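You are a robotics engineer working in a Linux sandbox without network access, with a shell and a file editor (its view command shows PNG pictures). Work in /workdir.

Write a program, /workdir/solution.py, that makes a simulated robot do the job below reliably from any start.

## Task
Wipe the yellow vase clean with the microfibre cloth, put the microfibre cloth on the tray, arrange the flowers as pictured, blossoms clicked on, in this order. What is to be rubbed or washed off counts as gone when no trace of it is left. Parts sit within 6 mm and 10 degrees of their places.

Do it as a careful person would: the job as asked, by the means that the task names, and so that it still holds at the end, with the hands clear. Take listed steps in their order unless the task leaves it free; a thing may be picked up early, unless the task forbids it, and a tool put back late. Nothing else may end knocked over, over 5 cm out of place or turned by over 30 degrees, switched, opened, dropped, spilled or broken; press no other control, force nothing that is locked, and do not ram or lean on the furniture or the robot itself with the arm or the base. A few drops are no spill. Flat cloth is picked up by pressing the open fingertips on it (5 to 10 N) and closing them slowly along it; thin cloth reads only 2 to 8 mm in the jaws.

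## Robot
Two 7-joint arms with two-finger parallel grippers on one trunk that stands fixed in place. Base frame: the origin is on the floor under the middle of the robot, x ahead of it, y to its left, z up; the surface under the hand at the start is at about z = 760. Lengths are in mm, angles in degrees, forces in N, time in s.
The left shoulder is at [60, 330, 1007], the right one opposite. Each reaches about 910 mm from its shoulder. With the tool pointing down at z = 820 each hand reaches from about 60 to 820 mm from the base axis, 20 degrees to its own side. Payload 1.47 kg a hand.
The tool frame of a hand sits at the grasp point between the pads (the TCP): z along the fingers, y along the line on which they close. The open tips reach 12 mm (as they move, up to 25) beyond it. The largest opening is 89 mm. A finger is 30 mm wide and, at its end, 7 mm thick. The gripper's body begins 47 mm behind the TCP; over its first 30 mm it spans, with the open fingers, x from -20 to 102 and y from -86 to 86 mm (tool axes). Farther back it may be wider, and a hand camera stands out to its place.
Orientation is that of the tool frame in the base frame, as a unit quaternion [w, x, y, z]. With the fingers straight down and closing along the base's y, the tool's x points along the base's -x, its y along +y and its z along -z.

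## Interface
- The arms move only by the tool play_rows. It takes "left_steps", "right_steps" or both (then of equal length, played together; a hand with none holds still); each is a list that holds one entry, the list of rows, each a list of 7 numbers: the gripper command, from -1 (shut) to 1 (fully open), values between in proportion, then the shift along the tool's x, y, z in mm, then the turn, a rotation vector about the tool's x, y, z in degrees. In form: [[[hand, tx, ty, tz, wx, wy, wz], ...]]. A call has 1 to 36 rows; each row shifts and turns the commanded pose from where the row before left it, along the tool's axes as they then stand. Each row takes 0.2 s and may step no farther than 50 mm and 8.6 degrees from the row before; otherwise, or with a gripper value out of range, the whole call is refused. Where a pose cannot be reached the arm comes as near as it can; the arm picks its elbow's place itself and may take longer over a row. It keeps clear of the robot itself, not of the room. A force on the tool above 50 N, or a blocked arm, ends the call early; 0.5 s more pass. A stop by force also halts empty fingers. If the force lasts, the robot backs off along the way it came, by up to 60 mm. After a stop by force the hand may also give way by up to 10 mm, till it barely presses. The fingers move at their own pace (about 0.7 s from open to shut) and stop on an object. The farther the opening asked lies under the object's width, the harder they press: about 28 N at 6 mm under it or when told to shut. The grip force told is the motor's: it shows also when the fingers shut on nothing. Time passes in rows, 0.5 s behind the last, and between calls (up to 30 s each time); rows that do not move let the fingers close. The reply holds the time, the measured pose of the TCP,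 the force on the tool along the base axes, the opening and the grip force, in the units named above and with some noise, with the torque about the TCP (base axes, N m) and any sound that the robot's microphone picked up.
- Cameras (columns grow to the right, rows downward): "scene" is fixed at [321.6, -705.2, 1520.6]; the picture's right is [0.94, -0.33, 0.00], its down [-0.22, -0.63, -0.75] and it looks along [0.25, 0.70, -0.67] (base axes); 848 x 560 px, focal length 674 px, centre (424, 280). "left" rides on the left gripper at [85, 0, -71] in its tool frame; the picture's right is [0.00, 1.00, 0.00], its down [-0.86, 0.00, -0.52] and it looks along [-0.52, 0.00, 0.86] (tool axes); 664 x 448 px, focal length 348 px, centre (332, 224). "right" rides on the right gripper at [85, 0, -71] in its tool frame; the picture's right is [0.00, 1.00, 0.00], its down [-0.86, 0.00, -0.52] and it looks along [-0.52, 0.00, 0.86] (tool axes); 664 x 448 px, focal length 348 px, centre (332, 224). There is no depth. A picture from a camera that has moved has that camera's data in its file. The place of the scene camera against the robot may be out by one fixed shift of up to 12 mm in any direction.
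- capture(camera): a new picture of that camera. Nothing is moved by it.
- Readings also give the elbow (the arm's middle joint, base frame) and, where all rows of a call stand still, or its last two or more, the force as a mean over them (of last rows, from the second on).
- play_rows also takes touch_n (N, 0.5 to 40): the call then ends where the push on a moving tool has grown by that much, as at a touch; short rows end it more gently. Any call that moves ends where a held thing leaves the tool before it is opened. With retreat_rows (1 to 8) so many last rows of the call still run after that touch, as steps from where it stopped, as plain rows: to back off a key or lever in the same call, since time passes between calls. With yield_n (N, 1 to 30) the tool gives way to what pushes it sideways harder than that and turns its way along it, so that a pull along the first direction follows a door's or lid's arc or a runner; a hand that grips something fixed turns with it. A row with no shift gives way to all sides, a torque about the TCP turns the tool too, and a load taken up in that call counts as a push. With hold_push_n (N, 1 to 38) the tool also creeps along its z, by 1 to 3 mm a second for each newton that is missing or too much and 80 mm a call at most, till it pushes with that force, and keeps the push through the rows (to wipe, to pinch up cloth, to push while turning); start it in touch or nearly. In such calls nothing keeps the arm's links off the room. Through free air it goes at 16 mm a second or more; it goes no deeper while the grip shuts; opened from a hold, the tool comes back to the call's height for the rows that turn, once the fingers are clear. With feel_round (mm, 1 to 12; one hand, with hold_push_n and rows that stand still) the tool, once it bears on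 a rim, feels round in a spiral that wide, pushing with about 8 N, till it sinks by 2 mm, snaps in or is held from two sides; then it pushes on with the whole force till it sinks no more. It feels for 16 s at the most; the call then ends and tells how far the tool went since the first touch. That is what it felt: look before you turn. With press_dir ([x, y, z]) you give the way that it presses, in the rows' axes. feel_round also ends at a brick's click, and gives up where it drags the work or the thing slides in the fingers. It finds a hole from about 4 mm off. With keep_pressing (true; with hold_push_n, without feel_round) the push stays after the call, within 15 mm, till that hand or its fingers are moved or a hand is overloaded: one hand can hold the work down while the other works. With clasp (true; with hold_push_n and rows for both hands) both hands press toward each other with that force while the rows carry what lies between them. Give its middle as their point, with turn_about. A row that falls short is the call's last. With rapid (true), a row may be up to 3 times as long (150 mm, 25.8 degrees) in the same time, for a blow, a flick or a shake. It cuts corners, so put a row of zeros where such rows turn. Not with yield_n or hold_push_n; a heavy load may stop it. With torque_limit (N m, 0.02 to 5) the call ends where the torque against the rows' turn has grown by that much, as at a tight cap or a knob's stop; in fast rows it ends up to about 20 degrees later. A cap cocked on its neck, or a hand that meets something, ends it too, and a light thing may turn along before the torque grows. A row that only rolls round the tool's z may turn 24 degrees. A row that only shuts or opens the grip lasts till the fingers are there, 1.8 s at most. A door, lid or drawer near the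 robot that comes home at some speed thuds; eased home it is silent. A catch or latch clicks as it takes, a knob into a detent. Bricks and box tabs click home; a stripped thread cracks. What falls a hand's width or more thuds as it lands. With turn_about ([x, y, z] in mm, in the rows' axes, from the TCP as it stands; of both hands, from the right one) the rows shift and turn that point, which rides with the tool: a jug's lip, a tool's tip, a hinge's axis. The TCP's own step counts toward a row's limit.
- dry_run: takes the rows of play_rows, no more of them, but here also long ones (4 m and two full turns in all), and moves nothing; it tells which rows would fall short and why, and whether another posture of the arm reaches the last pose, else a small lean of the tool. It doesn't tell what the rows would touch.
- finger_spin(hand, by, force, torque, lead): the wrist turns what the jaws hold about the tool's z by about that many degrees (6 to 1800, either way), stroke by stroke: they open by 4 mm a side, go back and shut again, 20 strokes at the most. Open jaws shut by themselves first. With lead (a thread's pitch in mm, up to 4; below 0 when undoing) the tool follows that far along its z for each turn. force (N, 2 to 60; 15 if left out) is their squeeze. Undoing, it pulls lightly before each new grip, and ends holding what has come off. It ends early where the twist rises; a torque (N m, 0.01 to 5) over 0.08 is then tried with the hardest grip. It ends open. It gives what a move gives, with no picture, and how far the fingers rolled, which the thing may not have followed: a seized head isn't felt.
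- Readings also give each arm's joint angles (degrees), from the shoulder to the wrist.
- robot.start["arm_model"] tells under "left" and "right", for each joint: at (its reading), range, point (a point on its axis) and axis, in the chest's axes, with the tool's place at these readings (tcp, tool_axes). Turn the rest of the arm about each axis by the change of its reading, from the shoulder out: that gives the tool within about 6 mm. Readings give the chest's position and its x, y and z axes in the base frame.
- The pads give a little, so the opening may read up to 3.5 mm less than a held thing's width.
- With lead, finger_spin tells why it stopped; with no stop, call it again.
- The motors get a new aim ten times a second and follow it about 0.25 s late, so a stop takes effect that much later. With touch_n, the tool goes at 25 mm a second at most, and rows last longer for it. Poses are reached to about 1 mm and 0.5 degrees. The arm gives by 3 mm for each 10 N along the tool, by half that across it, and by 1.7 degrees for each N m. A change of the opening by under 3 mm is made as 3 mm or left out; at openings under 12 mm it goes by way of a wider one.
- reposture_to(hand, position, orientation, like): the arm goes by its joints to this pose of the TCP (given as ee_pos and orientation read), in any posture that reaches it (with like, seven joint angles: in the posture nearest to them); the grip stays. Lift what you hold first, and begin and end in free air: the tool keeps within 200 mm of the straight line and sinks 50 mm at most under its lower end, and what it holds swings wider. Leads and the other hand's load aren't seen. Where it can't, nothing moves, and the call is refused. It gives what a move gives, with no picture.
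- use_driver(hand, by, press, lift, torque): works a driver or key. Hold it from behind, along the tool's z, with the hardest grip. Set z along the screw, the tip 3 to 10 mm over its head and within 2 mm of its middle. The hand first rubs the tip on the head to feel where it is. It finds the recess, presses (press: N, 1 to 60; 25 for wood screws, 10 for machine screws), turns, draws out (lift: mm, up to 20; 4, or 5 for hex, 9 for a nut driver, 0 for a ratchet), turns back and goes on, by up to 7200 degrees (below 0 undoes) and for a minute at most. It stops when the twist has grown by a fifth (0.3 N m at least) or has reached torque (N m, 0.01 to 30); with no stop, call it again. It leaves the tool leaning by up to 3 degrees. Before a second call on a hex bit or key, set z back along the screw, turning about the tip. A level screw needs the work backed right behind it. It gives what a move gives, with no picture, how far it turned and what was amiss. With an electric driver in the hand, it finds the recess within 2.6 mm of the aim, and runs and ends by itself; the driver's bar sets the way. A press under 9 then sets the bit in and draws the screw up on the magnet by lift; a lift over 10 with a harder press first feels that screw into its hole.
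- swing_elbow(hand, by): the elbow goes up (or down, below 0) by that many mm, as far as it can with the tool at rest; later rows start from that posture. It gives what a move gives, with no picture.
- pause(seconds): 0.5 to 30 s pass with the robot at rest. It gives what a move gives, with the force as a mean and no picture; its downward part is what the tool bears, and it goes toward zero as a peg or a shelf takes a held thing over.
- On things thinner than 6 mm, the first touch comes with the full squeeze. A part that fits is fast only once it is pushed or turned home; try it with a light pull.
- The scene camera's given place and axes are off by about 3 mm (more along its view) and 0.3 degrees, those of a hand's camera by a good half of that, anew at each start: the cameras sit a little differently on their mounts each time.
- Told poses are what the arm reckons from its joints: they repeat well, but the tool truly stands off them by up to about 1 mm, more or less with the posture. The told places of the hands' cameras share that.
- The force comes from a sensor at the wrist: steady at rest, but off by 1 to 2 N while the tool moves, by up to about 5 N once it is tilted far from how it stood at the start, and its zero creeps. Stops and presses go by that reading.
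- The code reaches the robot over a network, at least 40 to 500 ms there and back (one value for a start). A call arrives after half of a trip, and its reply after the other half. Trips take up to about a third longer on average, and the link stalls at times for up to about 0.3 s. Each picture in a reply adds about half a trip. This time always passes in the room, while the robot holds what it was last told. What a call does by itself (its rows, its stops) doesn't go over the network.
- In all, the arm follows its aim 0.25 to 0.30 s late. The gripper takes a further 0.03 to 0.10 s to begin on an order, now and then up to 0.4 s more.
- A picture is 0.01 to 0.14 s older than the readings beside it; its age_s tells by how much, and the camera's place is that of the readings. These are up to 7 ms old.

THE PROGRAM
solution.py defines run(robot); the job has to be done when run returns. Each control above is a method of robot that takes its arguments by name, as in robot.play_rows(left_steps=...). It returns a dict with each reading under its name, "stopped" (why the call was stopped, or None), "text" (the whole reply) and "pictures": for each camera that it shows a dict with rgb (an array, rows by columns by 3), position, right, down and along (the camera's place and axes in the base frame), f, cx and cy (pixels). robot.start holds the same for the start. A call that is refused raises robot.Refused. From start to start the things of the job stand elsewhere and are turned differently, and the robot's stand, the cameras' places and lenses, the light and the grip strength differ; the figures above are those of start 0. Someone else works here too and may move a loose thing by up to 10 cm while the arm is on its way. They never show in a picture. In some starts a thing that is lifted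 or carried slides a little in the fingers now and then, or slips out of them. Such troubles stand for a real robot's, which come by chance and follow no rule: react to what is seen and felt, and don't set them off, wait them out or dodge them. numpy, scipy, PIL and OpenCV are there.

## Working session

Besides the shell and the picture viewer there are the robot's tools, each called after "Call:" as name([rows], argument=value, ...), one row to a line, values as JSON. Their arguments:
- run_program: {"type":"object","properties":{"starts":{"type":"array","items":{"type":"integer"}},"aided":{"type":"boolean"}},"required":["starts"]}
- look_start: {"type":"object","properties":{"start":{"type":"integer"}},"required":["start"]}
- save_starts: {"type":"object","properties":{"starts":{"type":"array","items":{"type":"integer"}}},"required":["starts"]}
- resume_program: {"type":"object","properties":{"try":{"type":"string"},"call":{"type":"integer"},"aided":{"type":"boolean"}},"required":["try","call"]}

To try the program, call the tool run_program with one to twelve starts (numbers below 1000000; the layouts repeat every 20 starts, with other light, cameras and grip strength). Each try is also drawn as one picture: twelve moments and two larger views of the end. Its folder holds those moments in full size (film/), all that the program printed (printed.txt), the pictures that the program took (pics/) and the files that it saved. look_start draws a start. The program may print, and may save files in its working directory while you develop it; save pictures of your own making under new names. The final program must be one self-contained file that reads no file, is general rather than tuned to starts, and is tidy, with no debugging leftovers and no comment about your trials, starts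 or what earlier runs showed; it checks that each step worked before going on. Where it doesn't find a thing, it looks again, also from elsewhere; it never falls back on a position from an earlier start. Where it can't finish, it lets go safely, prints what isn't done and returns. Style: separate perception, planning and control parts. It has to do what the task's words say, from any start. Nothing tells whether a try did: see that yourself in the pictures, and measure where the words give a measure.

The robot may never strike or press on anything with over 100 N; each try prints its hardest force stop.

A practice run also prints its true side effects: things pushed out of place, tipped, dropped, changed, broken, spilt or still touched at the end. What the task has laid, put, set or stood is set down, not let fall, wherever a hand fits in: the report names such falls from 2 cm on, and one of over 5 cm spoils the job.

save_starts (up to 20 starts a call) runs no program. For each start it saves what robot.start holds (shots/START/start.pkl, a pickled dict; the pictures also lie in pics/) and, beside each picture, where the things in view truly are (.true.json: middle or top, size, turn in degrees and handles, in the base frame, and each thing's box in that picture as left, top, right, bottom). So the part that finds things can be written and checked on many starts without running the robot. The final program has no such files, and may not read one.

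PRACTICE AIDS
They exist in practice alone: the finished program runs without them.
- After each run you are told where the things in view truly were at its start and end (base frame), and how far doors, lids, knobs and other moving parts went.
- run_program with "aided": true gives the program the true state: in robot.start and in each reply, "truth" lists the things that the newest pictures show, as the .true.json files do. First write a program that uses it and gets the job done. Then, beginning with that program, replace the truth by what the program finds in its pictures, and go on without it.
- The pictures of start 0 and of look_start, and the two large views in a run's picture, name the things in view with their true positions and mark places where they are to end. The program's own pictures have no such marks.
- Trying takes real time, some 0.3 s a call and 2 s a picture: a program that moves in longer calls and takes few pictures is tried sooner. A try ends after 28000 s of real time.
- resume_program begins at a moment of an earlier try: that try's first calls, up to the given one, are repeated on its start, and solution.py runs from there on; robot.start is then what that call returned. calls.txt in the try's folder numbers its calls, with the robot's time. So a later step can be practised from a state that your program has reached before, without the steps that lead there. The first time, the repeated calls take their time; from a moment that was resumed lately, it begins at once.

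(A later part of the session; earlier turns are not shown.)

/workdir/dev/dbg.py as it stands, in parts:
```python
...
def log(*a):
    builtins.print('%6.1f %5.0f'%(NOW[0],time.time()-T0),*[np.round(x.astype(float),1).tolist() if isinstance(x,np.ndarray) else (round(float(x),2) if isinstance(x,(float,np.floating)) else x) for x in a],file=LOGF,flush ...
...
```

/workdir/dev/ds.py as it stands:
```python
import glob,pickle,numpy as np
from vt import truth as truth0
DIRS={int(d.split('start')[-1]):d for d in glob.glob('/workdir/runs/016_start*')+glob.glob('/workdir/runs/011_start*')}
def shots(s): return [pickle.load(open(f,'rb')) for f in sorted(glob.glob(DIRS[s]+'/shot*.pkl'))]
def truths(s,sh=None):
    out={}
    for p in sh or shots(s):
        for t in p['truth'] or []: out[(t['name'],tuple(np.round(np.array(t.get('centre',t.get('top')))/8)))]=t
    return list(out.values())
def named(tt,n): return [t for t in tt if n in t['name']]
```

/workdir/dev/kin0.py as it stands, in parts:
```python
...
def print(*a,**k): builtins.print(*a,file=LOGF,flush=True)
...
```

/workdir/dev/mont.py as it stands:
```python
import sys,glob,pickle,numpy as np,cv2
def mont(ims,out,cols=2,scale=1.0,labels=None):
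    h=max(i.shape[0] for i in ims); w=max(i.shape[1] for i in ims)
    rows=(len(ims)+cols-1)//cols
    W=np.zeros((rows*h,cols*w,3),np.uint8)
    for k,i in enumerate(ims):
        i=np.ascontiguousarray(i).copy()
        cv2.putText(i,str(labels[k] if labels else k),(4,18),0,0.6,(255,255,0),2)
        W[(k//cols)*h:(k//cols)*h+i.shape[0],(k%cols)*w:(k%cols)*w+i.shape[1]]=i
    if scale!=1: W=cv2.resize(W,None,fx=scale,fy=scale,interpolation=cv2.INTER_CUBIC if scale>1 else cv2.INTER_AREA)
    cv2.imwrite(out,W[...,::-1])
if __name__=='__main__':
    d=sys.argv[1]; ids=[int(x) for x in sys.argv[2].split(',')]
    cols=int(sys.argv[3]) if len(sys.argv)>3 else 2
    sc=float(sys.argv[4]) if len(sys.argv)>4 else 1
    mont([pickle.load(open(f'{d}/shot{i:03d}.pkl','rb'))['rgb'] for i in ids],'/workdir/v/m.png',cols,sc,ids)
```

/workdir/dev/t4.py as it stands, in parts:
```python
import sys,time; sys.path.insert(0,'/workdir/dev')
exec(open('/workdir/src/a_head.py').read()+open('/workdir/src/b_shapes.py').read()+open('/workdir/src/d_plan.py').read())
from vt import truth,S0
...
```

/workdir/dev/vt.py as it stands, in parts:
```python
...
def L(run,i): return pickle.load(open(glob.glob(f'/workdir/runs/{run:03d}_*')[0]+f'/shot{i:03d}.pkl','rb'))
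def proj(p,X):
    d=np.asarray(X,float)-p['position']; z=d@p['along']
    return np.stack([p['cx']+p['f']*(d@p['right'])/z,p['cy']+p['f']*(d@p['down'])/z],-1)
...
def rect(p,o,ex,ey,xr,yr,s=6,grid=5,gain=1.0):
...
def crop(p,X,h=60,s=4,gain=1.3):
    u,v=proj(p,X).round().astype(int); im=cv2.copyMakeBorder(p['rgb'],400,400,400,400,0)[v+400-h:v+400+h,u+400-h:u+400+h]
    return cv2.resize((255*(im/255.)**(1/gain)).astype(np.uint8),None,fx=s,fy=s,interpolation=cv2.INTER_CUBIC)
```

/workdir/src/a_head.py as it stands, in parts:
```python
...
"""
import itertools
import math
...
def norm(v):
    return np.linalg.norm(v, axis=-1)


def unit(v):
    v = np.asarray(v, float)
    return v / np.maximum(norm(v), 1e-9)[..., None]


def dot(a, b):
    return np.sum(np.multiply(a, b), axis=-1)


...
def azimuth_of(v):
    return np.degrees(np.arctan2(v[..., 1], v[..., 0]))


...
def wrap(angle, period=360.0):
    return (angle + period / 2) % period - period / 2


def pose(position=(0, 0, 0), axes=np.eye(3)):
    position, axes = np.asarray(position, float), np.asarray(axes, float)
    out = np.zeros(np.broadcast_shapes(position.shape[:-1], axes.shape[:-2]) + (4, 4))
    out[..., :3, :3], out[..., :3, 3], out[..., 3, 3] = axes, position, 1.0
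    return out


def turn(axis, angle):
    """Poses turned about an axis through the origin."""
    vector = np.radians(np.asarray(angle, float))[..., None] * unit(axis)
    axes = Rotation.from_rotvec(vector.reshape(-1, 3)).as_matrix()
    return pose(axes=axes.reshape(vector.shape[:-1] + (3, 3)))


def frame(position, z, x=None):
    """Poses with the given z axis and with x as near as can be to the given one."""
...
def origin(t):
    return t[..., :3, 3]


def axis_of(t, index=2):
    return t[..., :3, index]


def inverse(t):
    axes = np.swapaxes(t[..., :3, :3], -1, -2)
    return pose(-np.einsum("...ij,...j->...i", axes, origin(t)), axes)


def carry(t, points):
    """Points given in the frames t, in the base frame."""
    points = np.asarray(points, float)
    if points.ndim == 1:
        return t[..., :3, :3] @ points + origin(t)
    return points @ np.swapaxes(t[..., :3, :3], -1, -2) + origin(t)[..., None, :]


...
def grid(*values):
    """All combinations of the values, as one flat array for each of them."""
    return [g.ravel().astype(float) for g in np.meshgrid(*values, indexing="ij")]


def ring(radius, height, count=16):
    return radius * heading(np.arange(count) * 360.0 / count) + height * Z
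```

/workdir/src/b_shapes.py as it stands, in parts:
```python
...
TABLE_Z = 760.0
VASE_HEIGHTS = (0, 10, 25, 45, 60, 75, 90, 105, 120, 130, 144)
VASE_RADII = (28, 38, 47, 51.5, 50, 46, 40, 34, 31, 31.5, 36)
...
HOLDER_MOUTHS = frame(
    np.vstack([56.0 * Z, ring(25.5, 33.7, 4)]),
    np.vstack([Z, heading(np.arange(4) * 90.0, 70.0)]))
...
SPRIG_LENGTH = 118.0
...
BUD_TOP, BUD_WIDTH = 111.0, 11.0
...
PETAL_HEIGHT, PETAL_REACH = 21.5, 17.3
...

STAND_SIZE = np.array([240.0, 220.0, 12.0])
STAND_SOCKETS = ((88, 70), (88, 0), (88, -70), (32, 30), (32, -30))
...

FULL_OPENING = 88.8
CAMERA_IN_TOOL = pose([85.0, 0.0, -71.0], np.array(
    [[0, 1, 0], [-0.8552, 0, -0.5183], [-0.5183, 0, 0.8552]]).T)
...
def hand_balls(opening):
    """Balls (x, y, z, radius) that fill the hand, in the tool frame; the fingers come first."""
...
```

View /workdir/v/m.png

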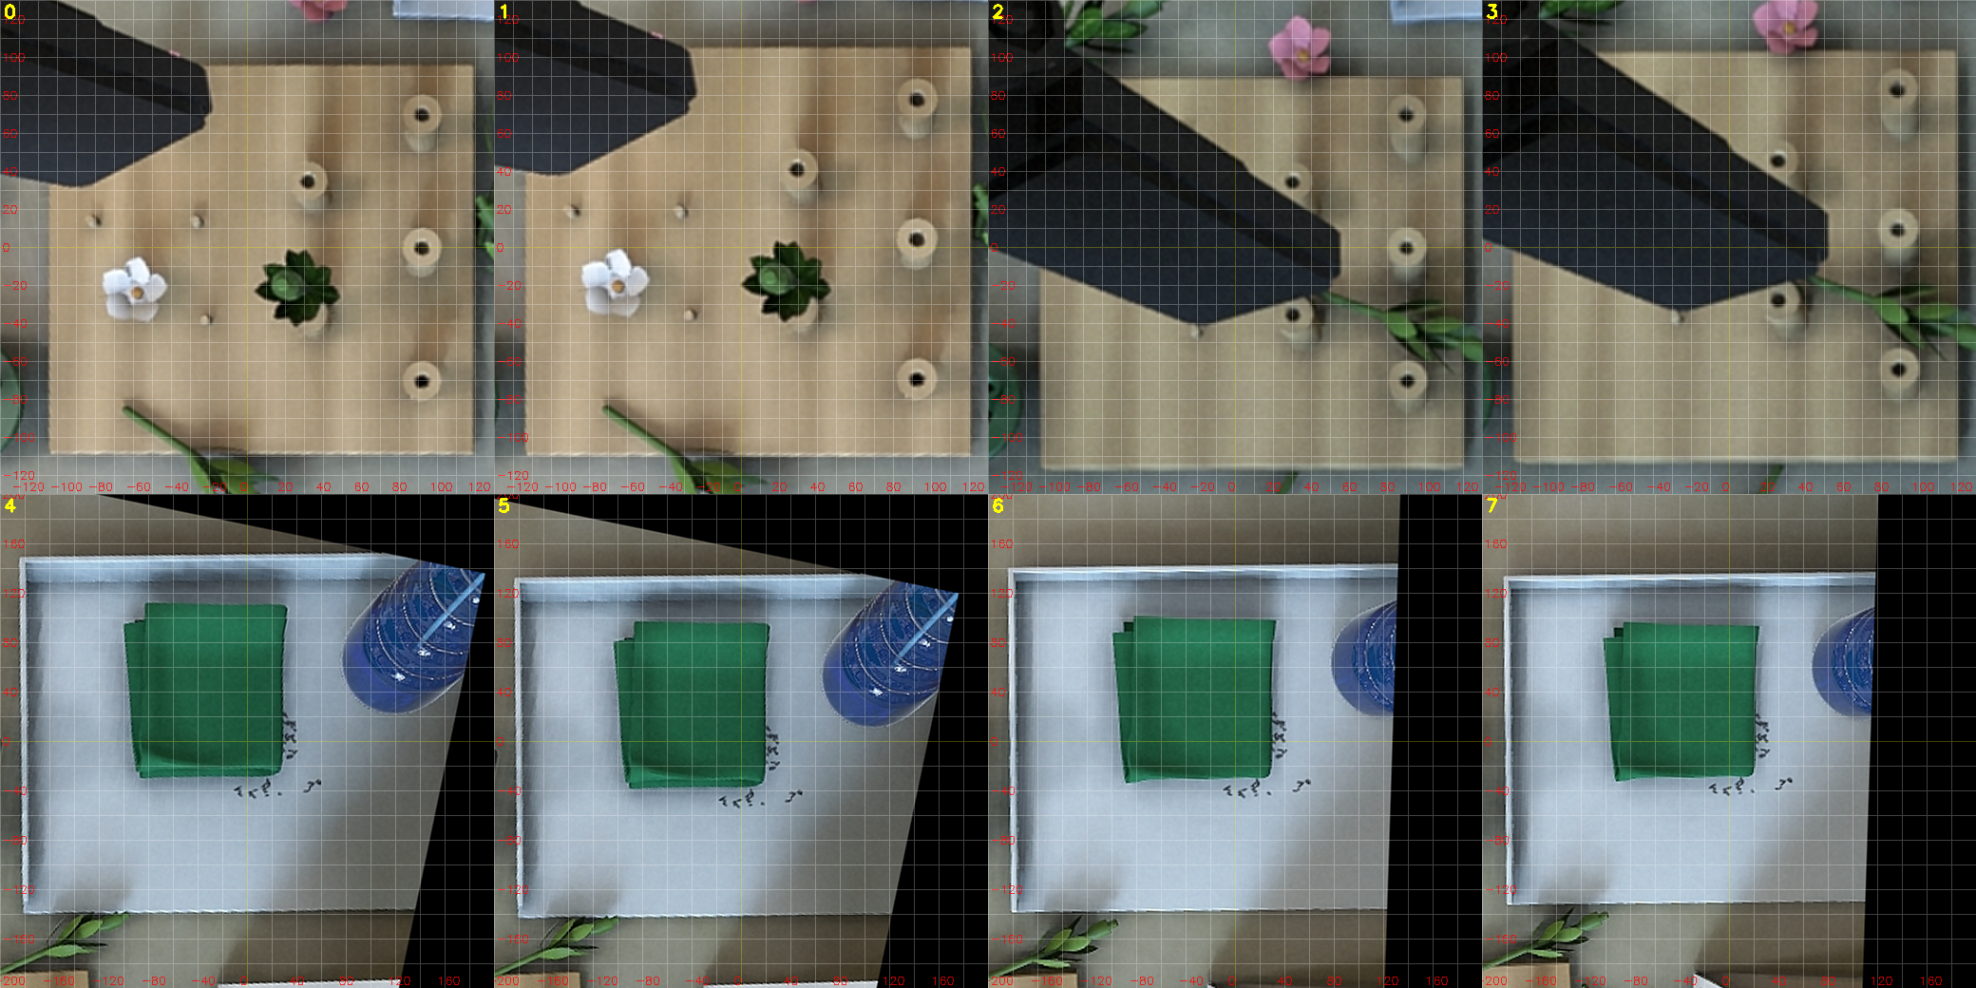

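```bash
cd /workdir/dev; python3 - <<'E'
from ds import *
from vt import *
def F(c,a):
    a=np.radians(a); R=np.array([[np.cos(a),-np.sin(a),0],[np.sin(a),np.cos(a),0],[0,0,1]]); return lambda P:np.array([c[0],c[1],760])+np.asarray(P,float)@R.T
ims=[]
for s,i in((1,-1),(31,1),(31,2),(25,6)):
    sh=shots(s); tt=truths(s,sh); p=sh[i] if i>=0 else [q for q in sh if q['cam']=='scene'][0]
    k=1.45 if i>=0 else 1.14
    im=cv2.resize(p['rgb'],None,fx=k,fy=k,interpolation=cv2.INTER_CUBIC)
    def poly(P,c=(255,0,0)): cv2.polylines(im,[(proj(p,P)*k*16).astype(np.int32)],True,c,1,cv2.LINE_AA,4)
    t=named(tt,'leaflet')[0]; f=F(t['centre'],t['yaw']+90)
    poly(f([(-96,-210,0),(-96,210,0),(38,210,265),(38,-210,265)])); poly(f([(96,-210,0),(96,210,0)]))
    t=named(tt,'tray')[0]; f=F(t['top'],t['yaw']+90)
    poly(f([(-177,-131,5),(-177,131,5),(177,131,5),(177,-131,5)])); poly(f([(-177,-131,30),(-177,131,30),(177,131,30),(177,-131,30)]),(255,255,0))
    t=named(tt,'stand')[0]; f=F(t['centre'],t['yaw']+90)
    poly(f([(-120,-110,12),(-120,110,12),(120,110,12),(120,-110,12)]))
    for x,y in ((-32,-35),(-32,18),(-32,70),(-88,18),(-88,70)): poly(f([(x,y,12),(x,y,24)]))
    ims.append(im)
mont(ims,'/workdir/v/m.png',2)
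E
```

```text
(no output)
```

View /workdir/v/m.png

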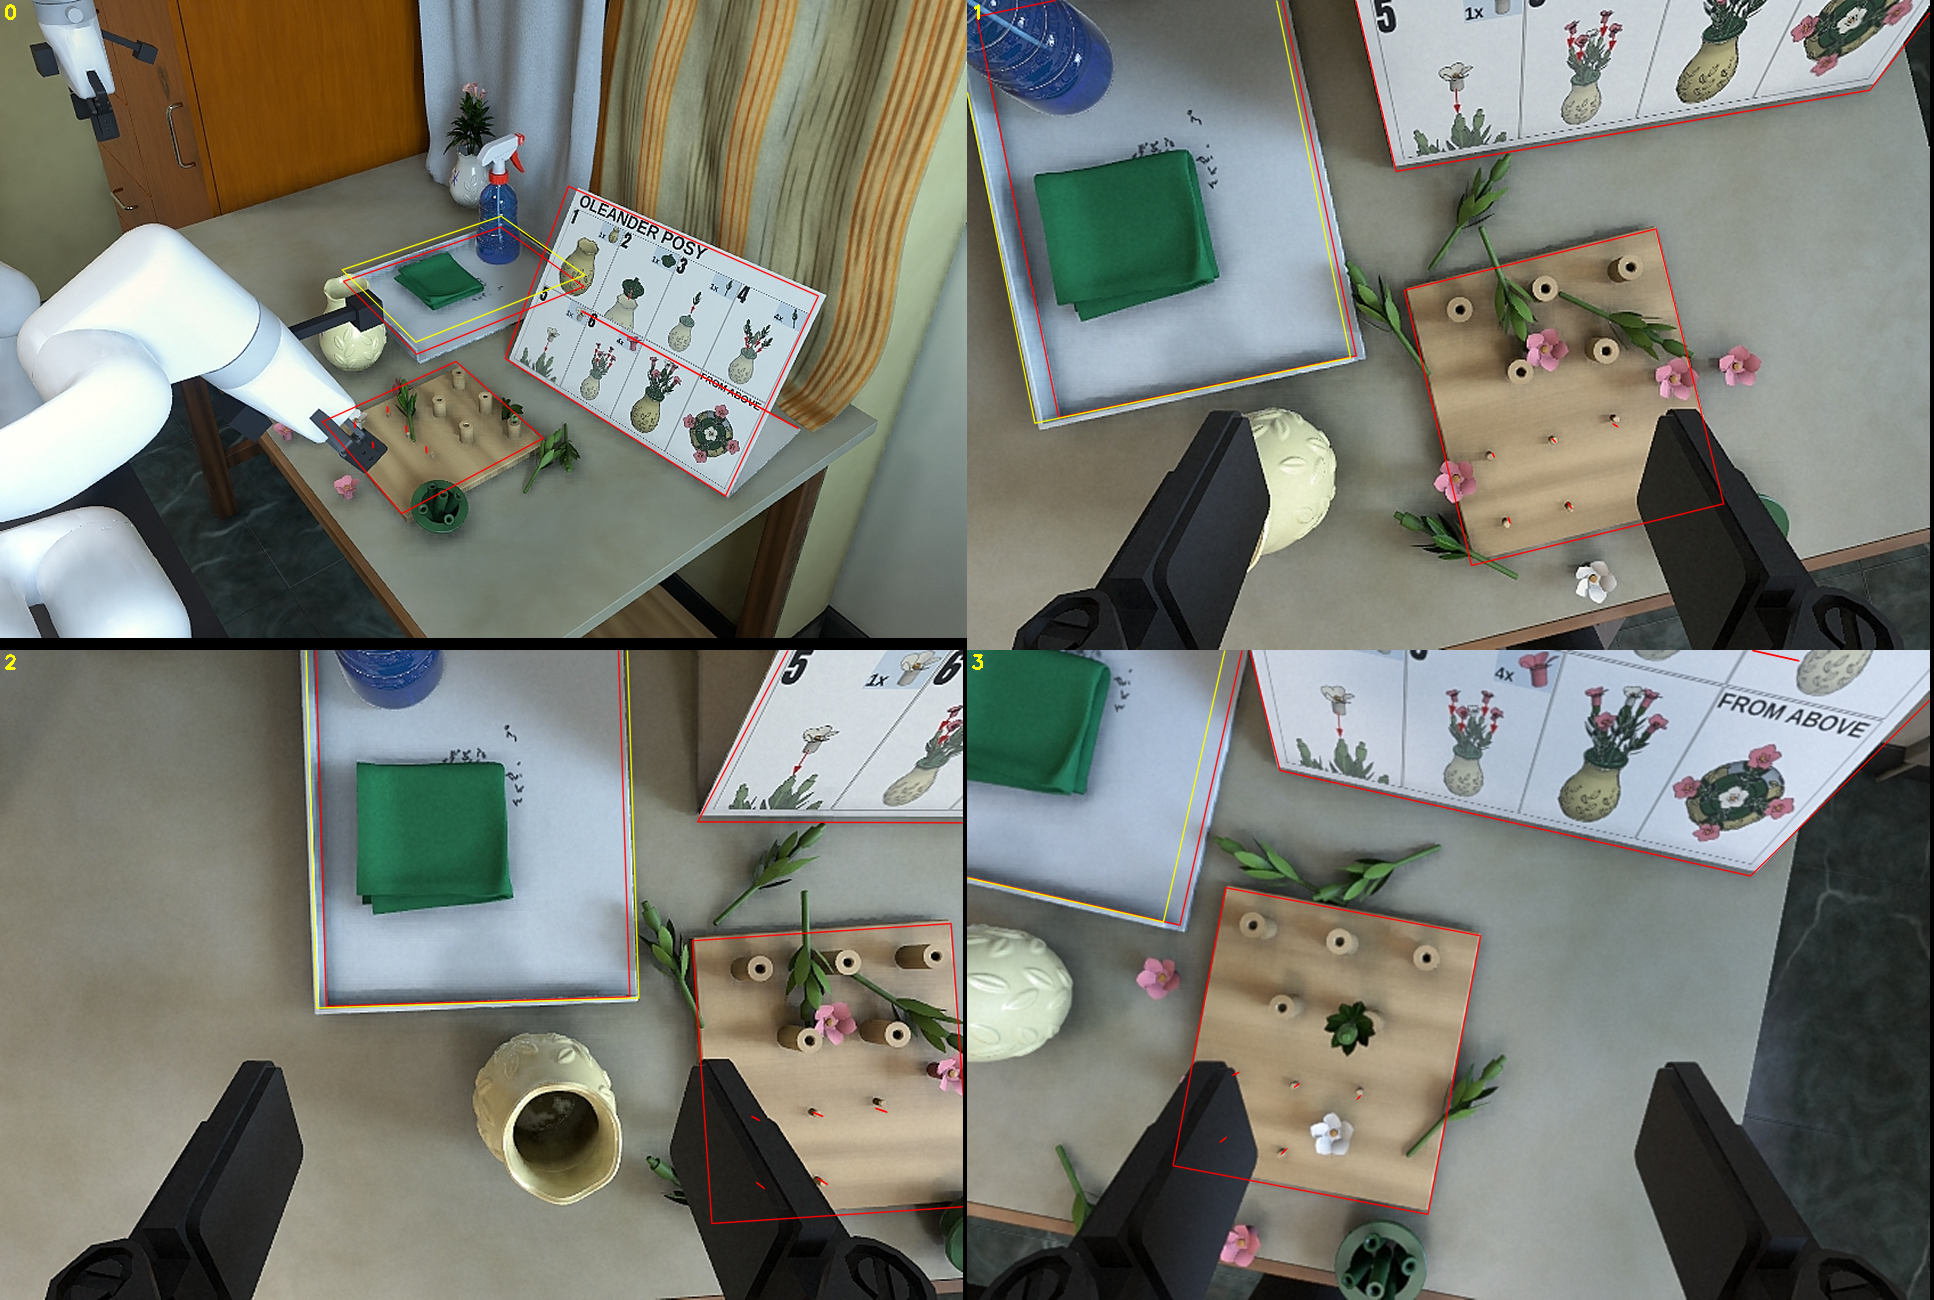

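```bash
cd /workdir/dev; python3 - <<'E'
from vt import *
import numpy as np
ims=[]
def ax(a): a=np.radians(a); return np.array([np.cos(a),np.sin(a),0]),np.array([-np.sin(a),np.cos(a),0])
for i in (10,11,12):
    p=L(4,i); bl=[t for t in p['truth'] if 'blossom' in t['name']]
    t=min(bl,key=lambda t:np.linalg.norm(np.array(t['centre'])-p['position'])); print(t,p['position'])
    ex,ey=ax(t['yaw']); ims.append(rect(p,np.array(t['centre'])+(0,0,9),ex,ey,(-25,25),(-25,25),s=9,grid=5))
for i in (5,6,7):
    p=L(4,i); t=[t for t in p['truth'] if 'holder' in t['name']][0]; ims.append(crop(p,t['centre'],90,2.5))
for i in (0,2,13):
    p=L(4,i); bl=[t for t in p['truth'] if 'sprig' in t['name']]
    t=min(bl,key=lambda t:np.linalg.norm(proj(p,t['centre'])-(332,200))); ims.append(crop(p,t['centre'],112,2))
mont(ims,'/workdir/v/m.png',3)
E
```

```text
{'name': 'pink blossom', 'centre': [268.0, -76.0, 771.0], 'size': [32.0, 33.0, 23.0], 'yaw': 3.0, 'tilt': 0, 'foot_top_z': [760.0, 783.0]} [275.8 -64.  913.5]
{'name': 'pink blossom', 'centre': [268.0, -76.0, 771.0], 'size': [32.0, 33.0, 23.0], 'yaw': 3.0, 'tilt': 0, 'foot_top_z': [760.0, 783.0]} [ 268.6 -129.3  904.7]
{'name': 'pink blossom', 'centre': [268.0, -76.0, 771.0], 'size': [32.0, 33.0, 23.0], 'yaw': 3.0, 'tilt': 0, 'foot_top_z': [760.0, 783.0]} [ 207.5 -138.   871. ]
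```

View /workdir/v/m.png

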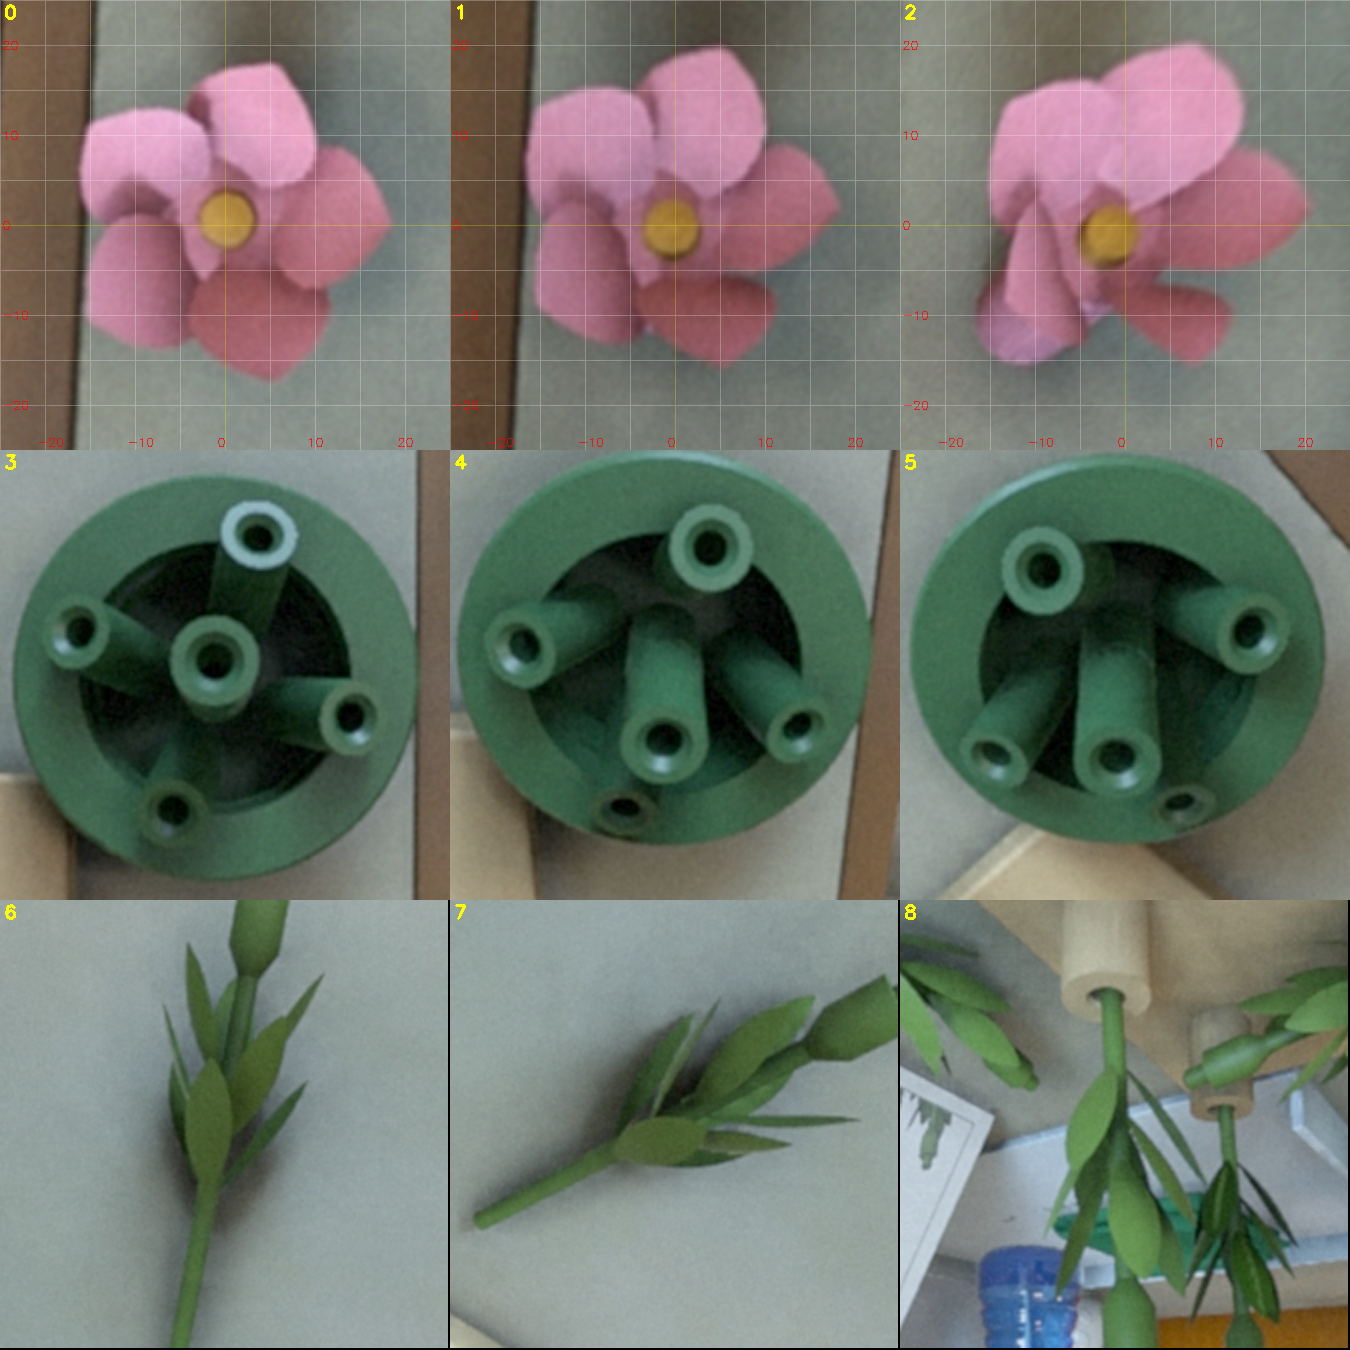

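```bash
cd /workdir/src; python3 - <<'E'
s=open('b_shapes.py').read()
a=s.index('STAND_SIZE'); b=s.index('FULL_OPENING')
s=s[:a]+'''# The frames of the stand, the tray and the leaflet sit on the table, with x away from their front.
STAND_SIZE = np.array([240.0, 220.0, 12.0])
STAND_SOCKETS = np.array([(90, 70, 40), (90, 0, 40), (90, -70, 40), (32, 35, 40), (32, -35, 40)], float)
STAND_PEGS = np.array([(-32, 71, 22), (-32, 19, 22), (-32, -34, 22), (-88, 71, 22), (-88, 19, 22)], float)
TRAY_SIZE, TRAY_RIM = np.array([363.0, 270.0, 5.0]), 30.0
LEAFLET_FACE = np.array([(-94, -210, 3), (-94, 210, 3), (38, 210, 265), (38, -210, 265)], float)
CLOTH_HEIGHT, CLOTH_RADIUS = 25.0, 62.0
BOTTLE_RADIUS, BOTTLE_HEIGHT = 38.0, 246.0

'''+s[b:]
open('b_shapes.py','w').write(s)
E
cat > c_see.py <<'E'
# =============================================================================
# Perception: pictures, colours and the fitting of shapes
# =============================================================================
def ramp(values, low, high):
    return np.clip((values - low) / (high - low), 0, 1)


def colour_map(name, logs):
    """How much each pixel looks like the named colour; a step of 1 is a clear edge.

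    Lamps and daylight change the warmth of a surface, but hardly its tint.
    """
    red, blue, light = logs[..., 0] - logs[..., 1], logs[..., 2] - logs[..., 1], logs.mean(2)
    tint, warmth = 0.85 * red + 0.5 * blue, 0.5 * red - 0.85 * blue
    green = ramp(tint, -0.15, -0.42)
    plain = ramp(np.abs(tint + 0.05), 0.3, 0.15)
    makers = {
        "green": lambda: green,
        "leaf": lambda: green * ramp(warmth, 0.0, 0.14),
        "holder": lambda: green * ramp(warmth, 0.3, 0.15),
        "cloth": lambda: ramp(red, -0.7, -0.9) * ramp(blue, 0.0, -0.1),
        "pink": lambda: ramp(np.minimum(tint, red + 0.7 * blue), 0.06, 0.28),
        "blue": lambda: ramp(blue, 0.2, 0.5),
        "gold": lambda: ramp(warmth, 0.25, 0.7) * ramp(red, 0.0, 0.15),
        "light": lambda: 1.5 * light,
        "white": lambda: plain * (2 * light - 5 * warmth + 12 * tint - 4) - 2 * (1 - plain),
        "yellow": lambda: plain * (1.2 * light + warmth - 10 * tint - 4),
        "wood": lambda: plain * (7 * np.minimum(warmth, 0.4) + 6 * tint + 0.5 * light - 2.5),
        "pale": lambda: plain * (1.5 * light - 5 * warmth - 5.5),
    }
    return makers[name]().astype(np.float32)


class View:
    """A picture with its camera; the pixels behind the given balls count as unseen."""

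    def __init__(self, picture, centres, radii):
        self.position, self.focal = np.array(picture["position"], float), float(picture["f"])
        self.axes = unit([picture["right"], picture["down"], picture["along"]])
        lens = np.array([[self.focal, 0, picture["cx"] - 0.5], [0, self.focal, picture["cy"] - 0.5], [0, 0, 1]])
        self.matrix = lens @ np.hstack([self.axes, -self.axes @ self.position[:, None]])
        self.logs = np.log(cv2.GaussianBlur(picture["rgb"].astype(np.float32), (0, 0), 0.7) + 8)
        self.hidden, self.maps = np.zeros(self.logs.shape[:2], np.uint8), {}
        for centre, radius in zip(centres, radii):
            self._hide(carry(frame(centre, centre - self.position), ring(radius + 0.5, 0.0)))
        self.hidden = cv2.morphologyEx(self.hidden, cv2.MORPH_CLOSE, np.ones((9, 9), np.uint8))

    def _hide(self, points):
        pixels, depths = self.project(points)
        if (depths > 20).sum() > 2:
            cv2.fillConvexPoly(self.hidden, cv2.convexHull(pixels[depths > 20].round().astype(np.int32)), 1)

    def without(self, pieces):
        """The same view with what the convex pieces cover unseen too."""
        view = copy.copy(self)
        view.hidden, view.maps = self.hidden.copy(), {}
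        for piece in pieces:
            view._hide(piece)
        return view

    def project(self, points):
        """Pixels and depths of points."""
        scaled = points @ self.matrix[:, :3].T + self.matrix[:, 3]
        return scaled[..., :2] / np.maximum(scaled[..., 2:], 1), scaled[..., 2]

    def frames(self, points, margin=0.0):
        """Whether the points lie in the picture, or within so many mm of it."""
        pixels, depths = self.project(points)
        half = np.array(self.hidden.shape[::-1]) / 2
        excess = (np.abs(pixels - half) - half).max(-1)
        return (depths > 20) & (excess * depths < margin * self.focal)

    def sample(self, colour, places, points):
        """The colour map at the points of a thing at each of the places; NaN where unseen."""
        if colour not in self.maps:
            self.maps[colour] = np.where(self.hidden, np.float32("nan"), colour_map(colour, self.logs))
        matrices = (self.matrix @ places).astype(np.float32)
        across, down, depth = (matrices[:, i, :3] @ points.T.astype(np.float32) + matrices[:, i, 3:]
                               for i in range(3))
        scale = 1 / np.maximum(depth, 1)
        return cv2.remap(self.maps[colour], across * scale, down * scale, cv2.INTER_LINEAR,
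                         borderValue=float("nan"))

    def outline(self, place, pieces, covers, width):
        """Points just inside and outside the joint outline of convex pieces, in the thing's frame."""
        hulls, rims = [], []
        for piece in [*pieces, *covers]:
            pixels = self.project(carry(place, piece))[0]
            order = cv2.convexHull(pixels.astype(np.float32), returnPoints=False)[:, 0]
            order = np.append(order, order[0])
            sides = np.diff(pixels[order], axis=0)
            normals = unit(sides[:, ::-1] * (1, -1))
            hulls.append((normals, dot(normals, pixels[order[:-1]])))
            run = np.append(0, np.cumsum(norm(sides)))
            stops = np.arange(0.5, int(np.clip(run[-1] / 3, 6, 70))) * run[-1] / int(np.clip(run[-1] / 3, 6, 70))
            points = np.stack([np.interp(stops, run, c) for c in piece[order].T], 1)
            rims.append((points, normals[np.searchsorted(run, stops) - 1]))
        inner, outer = [], []
        for own, (points, normals) in enumerate(rims[:len(pieces)]):
            pixels, depths = self.project(carry(place, points))
            free = np.ones(len(points), bool)
            for other, (facing, offsets) in enumerate(hulls):
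                if other != own:
                    free &= ((pixels + width * normals) @ facing.T - offsets).max(1) > 0.5 * width
            steps = (normals * (width * depths / self.focal)[:, None]) @ self.axes[:2] @ place[:3, :3]
            inner.append((points - steps)[free])
            outer.append((points + steps)[free])
        return np.vstack(inner), np.vstack(outer)


@dataclass
class Cue:
    """Points of a thing that show more of a colour than their partners, or than a half."""
    colour: str
    inner: np.ndarray
    outer: np.ndarray = None
    weight: float = 1.0


@dataclass
class Look:
    """How a thing shows in pictures: by the outline of its convex pieces and by further cues."""
    colour: str
    pieces: list
    cues: list = field(default_factory=list)
    covers: list = field(default_factory=list)
    reach: float = 60.0

    def cues_in(self, view, place, width):
        inner, outer = view.outline(place, self.pieces, self.covers, width)
        return [Cue(self.colour, inner, outer), *self.cues] if len(inner) else self.cues


def agreement(views, cues, places, reach=60.0):
    """How well each of the places agrees with the views, up to about 0.8; cues has a list for each view."""
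    total, seen, full = np.zeros(len(places)), np.zeros(len(places)), 1e-6
    for view, listed in zip(views, cues):
        shown = np.flatnonzero(view.frames(origin(places), reach))
        for cue in listed:
            full += cue.weight / len(views)
            for part in (shown[i:i + 20000] for i in range(0, len(shown), 20000)):
                steps = view.sample(cue.colour, places[part], cue.inner)
                if cue.outer is None:
                    steps = 2 * steps - 1
                else:
                    steps = steps - view.sample(cue.colour, places[part], cue.outer)
                known = np.isfinite(steps)
                total[part] += cue.weight * np.tanh(1.2 * np.where(known, steps, 0)).mean(1)
                seen[part] += cue.weight * known.mean(1)
    return total / (seen + 0.25 * full)


def nudges(changes):
    """Poses for rows of a shift and a rotation vector."""
    return pose(changes[..., :3], Rotation.from_rotvec(changes[..., 3:], degrees=True).as_matrix())


def fit(views, look, place, spread, pivot=0.0, stiffness=0.01, widths=(3, 3, 2, 2, 1.5, 1.5, 1, 1, 1, 1)):
    """The pose near the given one that agrees best with the views, and that agreement.

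    spread tells how far the pose may be off: shifts and turns along its own axes,
    about the point at pivot on its z axis. Widths are the cues' sizes in pixels, round by round.
    """
    views = [view for view in views if view.frames(carry(place, pivot * Z), look.reach)]
    if not views:
        return place, 0.0
    random = np.random.default_rng(0)
    spread = np.array(spread, float)
    before, after = place @ pose(pivot * Z), pose(-pivot * Z)
    mean, scatter = np.zeros(6), np.eye(6)
    for width in widths:
        cues = [look.cues_in(view, before @ nudges(mean * spread) @ after, width) for view in views]
        trials = random.multivariate_normal(mean, scatter, 150) * (spread > 0)
        scores = agreement(views, cues, before @ nudges(trials * spread) @ after, np.inf)
        best = trials[np.argsort(stiffness * dot(trials, trials) - scores)[:15]]
        scatter = 0.3 * scatter + 0.7 * (best - mean).T @ (best - mean) / len(best)
        mean = best.mean(0)
    place = before @ nudges(mean * spread) @ after
    cues = [look.cues_in(view, place, 1.5) for view in views]
    return place, float(agreement(views, cues, place[None], np.inf)[0])


def leading(places, scores, count, apart, points=np.zeros((1, 3))):
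    """Indices of the best places whose given points keep apart."""
    order, chosen = np.argsort(-scores)[:4000], []
    spots = carry(places[order], points)
    while len(order) and len(chosen) < count:
        chosen.append(order[0])
        distances = np.minimum(norm(spots - spots[0]).mean(1), norm(spots[:, ::-1] - spots[0]).mean(1))
        order, spots = order[distances > apart], spots[distances > apart]
    return chosen


def search(views, cues, places, count, apart, reach=60.0, **options):
    """The best of many places, by cues that are alike in all views."""
    scores = agreement(views, [cues] * len(views), places, reach)
    return places[leading(places, scores, count, apart, **options)]


# =============================================================================
# Perception: how the things look
# =============================================================================
def rod(radius, low, high):
    return np.vstack([ring(radius, low), ring(radius, high)])


def along(*heights):
    return np.multiply.outer(np.array(heights, float), Z)


def slab(size, low, high):
    return np.stack(grid((-size[0] / 2, size[0] / 2), (-size[1] / 2, size[1] / 2), (low, high)), 1)


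def border(corners, width, count=8):
    """Points within and beyond the sides of a flat, upright-cornered outline."""
    share = np.linspace(0.1, 0.9, count)[:, None]
    inner, outer = [], []
    for a, b in zip(corners, np.roll(corners, 1, 0)):
        out = width * unit((a + b) / 2 - corners.mean(0))
        inner.append(a + share * (b - a) - out)
        outer.append(a + share * (b - a) + out)
    return np.vstack(inner), np.vstack(outer)


def top_corners(size):
    return np.array([(-1, -1, 2), (-1, 1, 2), (1, 1, 2), (1, -1, 2)]) * size / 2


def hole_cue(mouths, radius, weight, depth=0.0):
    """Dark holes in lighter rings."""
    return Cue("light", carry(mouths, ring(radius, 0.0, 8)).reshape(-1, 3),
               carry(mouths, ring(0.3 * radius, -depth, 8)).reshape(-1, 3), weight)


def petals():
    share = np.array([0, 0.15, 0.4, 0.65, 0.85, 1, 0.85, 0.65, 0.4, 0.15])
    side = np.array([0, 4.6, 7.2, 6.9, 4.4, 0, -4.4, -6.9, -7.2, -4.6])
    petal = np.stack([4.5 + share * (PETAL_REACH - 4.5), side, 16 + share * 5.5 + 0.3 * side], 1)
    return list(carry(turn(Z, np.arange(5) * 72.0), petal))


def blossom_look(colour):
    centre = Cue("gold", ring(1.2, 18.5, 8), ring(5.5, 18.0, 8), 0.35)
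    return Look(colour, [rod(5.75, 0, 16), *petals()], [centre], reach=15)


STEM = rod(2.25, 0, 52)
BUD = np.vstack([ring(2.5, 93), rod(BUD_WIDTH / 2, 99, BUD_TOP)])
PEG = rod(2.8, BUD_TOP, SPRIG_LENGTH)
LEAVES = np.vstack([ring(2.5, 44), ring(14, 62), ring(18, 80), ring(17, 97)])
SPRIG_BODY = Cue("leaf", np.vstack([along(5, 15, 25, 35, 45, 55, 65, 75, 85, 102, 108, 114),
                                    ring(5, 64, 4), ring(6, 74, 4)]), weight=0.6)
SPRIG_LOOK = Look("leaf", [STEM, BUD, PEG], [SPRIG_BODY], [LEAVES])
BLOSSOM_LOOKS = {colour: blossom_look(colour) for colour in ("pink", "white")}
HOLDER_LOOK = Look("green", [rod(38, 21, 25), rod(28, 0, 21), *carry(HOLDER_MOUTHS, rod(6.2, -25, 0))],
                   [hole_cue(HOLDER_MOUTHS, 4.8, 1.0, 1.5),
                    Cue("light", ring(28.5, 25, 24), ring(24.5, 25, 24), 0.3)], reach=20)
VASE_LOOK = Look("yellow", [np.vstack([ring(r, h, 32) for r, h in zip(VASE_RADII[i:j], VASE_HEIGHTS[i:j])])
                            for i, j in ((0, 7), (6, 9), (8, 11))], reach=20)
STAND_LOOK = Look("wood", [slab(STAND_SIZE, 0, STAND_SIZE[2])], [hole_cue(pose(STAND_SOCKETS), 7, 0.6)], reach=100)
TRAY_LOOK = Look("pale", [slab(TRAY_SIZE, 0, TRAY_SIZE[2])] + [
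    slab(size, 0, TRAY_RIM) + (x, y, 0) for size, x, y in (
        ((4, TRAY_SIZE[1]), -179.5, 0), ((4, TRAY_SIZE[1]), 179.5, 0), ((TRAY_SIZE[0], 4), 0, 133))], reach=150)
LEAFLET_LOOK = Look("pale", [LEAFLET_FACE], reach=200)
BOTTLE_LOOK = Look("blue", [rod(BOTTLE_RADIUS - 3, 8, 130)], reach=40)
FLAT = (1, 1, 0, 0, 0, 1)


# =============================================================================
# Perception: finding the things
# =============================================================================
def spots(step, around=None, radius=150.0):
    """Points of the table, all over the reach of the arms or around a point."""
    if around is None:
        return np.stack(grid(np.arange(150, 1050, step), np.arange(-650, 560, step), [TABLE_Z]), 1)
    span = np.arange(-radius, radius + 1, step)
    x, y, z = grid(span + around[0], span + around[1], [TABLE_Z])
    return np.stack([x, y, z], 1)


def turned(points, turns):
    """Every one of the turns at every one of the points."""
    return (pose(points)[:, None] @ turns).reshape(-1, 4, 4)


def coloured(views, colour, points, least):
    """Those of the points that show the colour in most views."""
    return points[agreement(views, [[Cue(colour, np.zeros((1, 3)))]] * len(views), pose(points), 0.0) > least]


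def best_fit(views, look, places, spread, **options):
    """The best fit from several starts, and its agreement."""
    return max((fit(views, look, place, spread, **options) for place in places),
               key=lambda found: found[1], default=(None, 0.0))


def find_flat(views, look, corners, yaws):
    """A board, tray or sheet with the given corners."""
    cue = Cue(look.colour, *border(corners, 18))
    starts = search(views, [cue], turned(spots(22), turn(Z, yaws)), 3, 60, look.reach, points=corners)
    place, score = best_fit(views, look, starts, np.multiply(FLAT, (14, 14, 0, 0, 0, 6)),
                            widths=(12, 10, 8, 6, 5, 4, 3, 2, 2, 1.5), stiffness=0.002)
    return place, score


def find_stand(views):
    place, _ = find_flat(views, STAND_LOOK, top_corners(STAND_SIZE), np.arange(0, 90, 10))
    return best_fit(views, STAND_LOOK, place @ turn(Z, np.arange(4) * 90.0), (6, 6, 0, 0, 0, 2))


def find_tray(views):
    place, _ = find_flat(views, TRAY_LOOK, top_corners(TRAY_SIZE), np.arange(0, 180, 10))
    return best_fit(views, TRAY_LOOK, place @ turn(Z, (0, 180)), (5, 5, 0, 0, 0, 1.5))


def find_leaflet(views):
    return find_flat(views, LEAFLET_LOOK, LEAFLET_FACE, np.arange(-60, 61, 10))


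def find_bottle(views):
    starts = search(views, [Cue("blue", rod(20, 20, 110))], pose(spots(15)), 1, 50)
    return best_fit(views, BOTTLE_LOOK, starts, (12, 12, 0, 0, 0, 0), widths=(8, 6, 4, 3, 2, 2))


def find_cloth(views):
    """The middle of the cloth on the table, and how large it is against the folded one."""
    points = coloured(views, "cloth", spots(5) + 20 * Z, 0.0)
    if len(points) < 10:
        return None, 0.0
    points = points[norm(points - np.median(points, 0)) < 2.2 * CLOTH_RADIUS]
    return points.mean(0) - 20 * Z, len(points) * 25 / (2 * CLOTH_RADIUS) ** 2


def find_vase(views, around=None):
    cues = [Cue("yellow", ring(28, 55, 12), ring(85, 10, 12)), Cue("yellow", ring(15, 95, 12), ring(85, 40, 12))]
    starts = search(views, cues, pose(spots(10, around)), 3, 40, 20.0)
    place, _ = best_fit(views, VASE_LOOK, starts, (12, 12, 0, 0, 0, 0), widths=(10, 8, 6, 4, 3, 2), stiffness=0.002)
    return fit(views, VASE_LOOK, place, (2, 2, 0, 0, 0, 0), widths=(2, 2, 1.5, 1.5, 1.5))
E
sed -i 's/^import itertools/import copy\nimport itertools/' a_head.py
cat > ../dev/pv.py <<'E'
import sys,time,glob,pickle
G={}
exec(''.join(open(f).read() for f in sorted(glob.glob('/workdir/src/[a-e]_*.py'))),G); globals().update({k:v for k,v in G.items() if not k.startswith('__')})
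from ds import *
from mont import mont
def view_of(p,start=None):
    if p['cam']=='scene': return View(p,[],[])
    cam=pose(p['position'],np.array([p['right'],p['down'],p['along']]).T); tool=cam@inverse(CAMERA_IN_TOOL)
    w=(p.get('read') or {}).get(p['cam']+'_grip_width',88.8)
    h=hand_balls(w)[:50]
    v=View(p,carry(tool,h[:,:3]),h[:,3]); v.rgb=p['rgb']; v.tool=tool; return v
def views_of(s): return [view_of(p) for p in shots(s) if p['cam']!='scene']
def draw(v,items,k=1.0,box=None):
    im=v.rgb.copy(); im[v.hidden>0]=im[v.hidden>0]//2+np.uint8((0,0,80))
    o=np.zeros(2)
    if box is not None:
        c=v.project(np.asarray(box[0],float))[0].round().astype(int); h=box[1]; c=np.clip(c,-300,900)
        im=cv2.copyMakeBorder(im,700,700,700,700,0)[c[1]+700-h:c[1]+700+h,c[0]+700-h:c[0]+700+h]; o=c-h
        im=(255*(im/255.)**(1/1.25)).astype(np.uint8)
    im=cv2.resize(im,None,fx=k,fy=k,interpolation=cv2.INTER_CUBIC)
    for look,place,*c in items:
        if place is None: continue
        a,b=v.outline(place,look.pieces,look.covers,1.0); pts=[(a+b)/2]+[q.inner for q in look.cues]
        for j,P in enumerate(pts):
            uv,d=v.project(carry(place,P))
            for u in ((uv+0.5-o)*k-0.5)[(d>20)&(np.abs(uv).max(1)<3000)]: cv2.circle(im,tuple((u*16).round().astype(int).tolist()),12,c[0] if c else ((255,0,0) if j==0 else (0,255,255)),-1,cv2.LINE_AA,4)
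    return im
def yaw(T): return float(azimuth_of(axis_of(T,0)))
E
cat > ../dev/p1.py <<'E'
from pv import *
np.set_printoptions(suppress=True,precision=1)
for s in ([int(a) for a in sys.argv[1:]] or sorted(DIRS)):
    V=views_of(s); tt=truths(s); out=[]; items=[]
    for n,f,look in(('stand',find_stand,STAND_LOOK),('tray',find_tray,TRAY_LOOK),('leaflet',find_leaflet,LEAFLET_LOOK),('yellow',find_vase,VASE_LOOK)):
        t0=time.time(); T,sc=f(V); t=named(tt,n)[0]; c=np.array(t.get('centre',t.get('top')))
        out.append('%s %s %.0f° %.2f (%.1fs)'%(n,(origin(T)-c)[:2],wrap(yaw(T)-t['yaw']-90),sc,time.time()-t0)); items.append((look,T))
    B,sc=find_bottle(V); items.append((BOTTLE_LOOK,B)); C,a=find_cloth(V)
    print(s,' | '.join(out),'bottle',(origin(B)-origin(items[1][1]))[:2],'%.2f'%sc,'cloth',(C-named(tt,'cloth')[0]['centre'])[:2],'%.2f'%a,flush=True)
mont([draw(v,items) for v in V],'/workdir/v/m.png',3,0.95)
E
cd ../dev; python3 p1.py
```

```text
1 stand [-0.7 -0.4] -0° 0.46 (0.6s) | tray [-1.5 -1.3] 0° 0.60 (0.6s) | leaflet [-1.3  1.3] -0° 0.60 (0.3s) | yellow [-1.5 -2.3] 5° 0.31 (0.2s) bottle [119.5  53.9] 0.29 cloth [-1.2 -0.2] 0.95
2 stand [-0.   1.1] -0° 0.67 (0.5s) | tray [-2.8  1.2] 0° 0.70 (0.6s) | leaflet [1.  0.7] 0° 0.47 (0.3s) | yellow [-122.2 -403.1] 11° 0.11 (0.2s) bottle [115.8  59.6] 0.23 cloth [-3.5  2.3] 0.95
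3 stand [0.9 0.6] -0° 0.66 (0.4s) | tray [-2.5  1.3] 0° 0.66 (0.7s) | leaflet [-0.2  1.9] 0° 0.55 (0.2s) | yellow [-1.5 -0.4] -12° 0.30 (0.2s) bottle [113.   57.9] 0.24 cloth [-2.9  1.6] 0.95
20 stand [-1.7 -1.9] -0° 0.55 (0.6s) | tray [-2.2  1.9] -0° 0.66 (0.6s) | leaflet [-3.5 -1.4] -0° 0.56 (0.2s) | yellow [-1.5  0.8] 0° 0.31 (0.2s) bottle [112.2  66.1] 0.28 cloth [-1.7  1.4] 0.96
24 stand [-0.5  0.9] -0° 0.57 (0.5s) | tray [-2.  -0.3] 0° 0.65 (0.6s) | leaflet [-1.2  2.5] 0° 0.53 (0.2s) | yellow [ 0.2 -0.9] -1° 0.34 (0.2s) bottle [115.2  59.6] 0.22 cloth [-2.7  1. ] 0.94
25 stand [-0.7  0.1] 0° 0.58 (0.5s) | tray [-4.5 -1.5] -0° 0.65 (0.6s) | leaflet [-0.2 -0.1] 0° 0.52 (0.2s) | yellow [-4.2 -2.1] -2° 0.34 (0.2s) bottle [116.8  53.9] 0.26 cloth [-3.4 -1.2] 0.94
26 stand [1.4 1.2] -0° 0.65 (0.5s) | tray [-0.3  0.5] -0° 0.72 (0.6s) | leaflet [0.1 2.1] -0° 0.59 (0.3s) | yellow [ 0.4 -1.3] -4° 0.34 (0.2s) bottle [114.9  58.6] 0.23 cloth [0.3 1.6] 0.95
29 stand [-0.7 -3.3] -0° 0.47 (0.5s) | tray [-2.9 -2.2] 0° 0.53 (0.7s) | leaflet [ 0.4 -3.7] -0° 0.47 (0.2s) | yellow [-0.6 -1.8] -1° 0.30 (0.2s) bottle [116.9  61.4] 0.25 cloth [-2.6 -1.3] 0.98
30 stand [-0.3 -0.1] -0° 0.50 (0.5s) | tray [-3.   2.5] -0° 0.60 (0.6s) | leaflet [-2.  -0.3] -0° 0.63 (0.2s) | yellow [-1.5 -2.6] -3° 0.32 (0.2s) bottle [119.3  56.5] 0.22 cloth [-0.4  2.9] 0.99
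31 stand [1.2 0.5] -0° 0.65 (0.5s) | tray [-1.  -2.1] 0° 0.67 (0.5s) | leaflet [0.4 2.2] -0° 0.61 (0.2s) | yellow [-2.  -3.5] 4° 0.33 (0.2s) bottle [115.5  57.4] 0.28 cloth [-2.3 -0.9] 0.96
32 stand [-1.7 -0.6] -0° 0.69 (0.5s) | tray [-3.7  1.3] -0° 0.68 (0.6s) | leaflet [-2.4  0.4] 0° 0.59 (0.3s) | yellow [324.8  87.4] -4° 0.17 (0.2s) bottle [115.   58.9] 0.20 cloth [-4.   0.6] 0.94
33 stand [-0.7 -0.1] -0° 0.68 (0.6s) | tray [-3.5 -2.5] 0° 0.70 (0.6s) | leaflet [-2.9  0. ] -0° 0.51 (0.3s) | yellow [-3.  -2.8] 3° 0.29 (0.2s) bottle [118.8  47.5] 0.25 cloth [-3.3 -1.8] 0.95
34 stand [ 0.4 -0.3] -0° 0.56 (0.5s) | tray [-1.3 -1.7] 0° 0.67 (0.6s) | leaflet [-0.5  0.7] 0° 0.61 (0.2s) | yellow [ 0.  -3.5] 14° 0.40 (0.2s) bottle [113.5  65.2] 0.22 cloth [-1.4  0.4] 0.98
35 stand [-1.5  0.5] -0° 0.74 (0.4s) | tray [-2.2 -0.6] -0° 0.69 (0.6s) | leaflet [-2.5  3. ] -0° 0.54 (0.3s) | yellow [ 1.9 -0.7] -11° 0.32 (0.2s) bottle [114.8  61.6] 0.20 cloth [-1.8  0.9] 0.97
39 stand [-0.7 -2.4] -0° 0.59 (0.5s) | tray [-2.7 -3.5] 0° 0.71 (0.6s) | leaflet [-1.3 -1.6] -0° 0.57 (0.2s) | yellow [-1.5 -5.7] 13° 0.41 (0.2s) bottle [110.6  65.2] 0.24 cloth [-3.2 -3.9] 0.96
```

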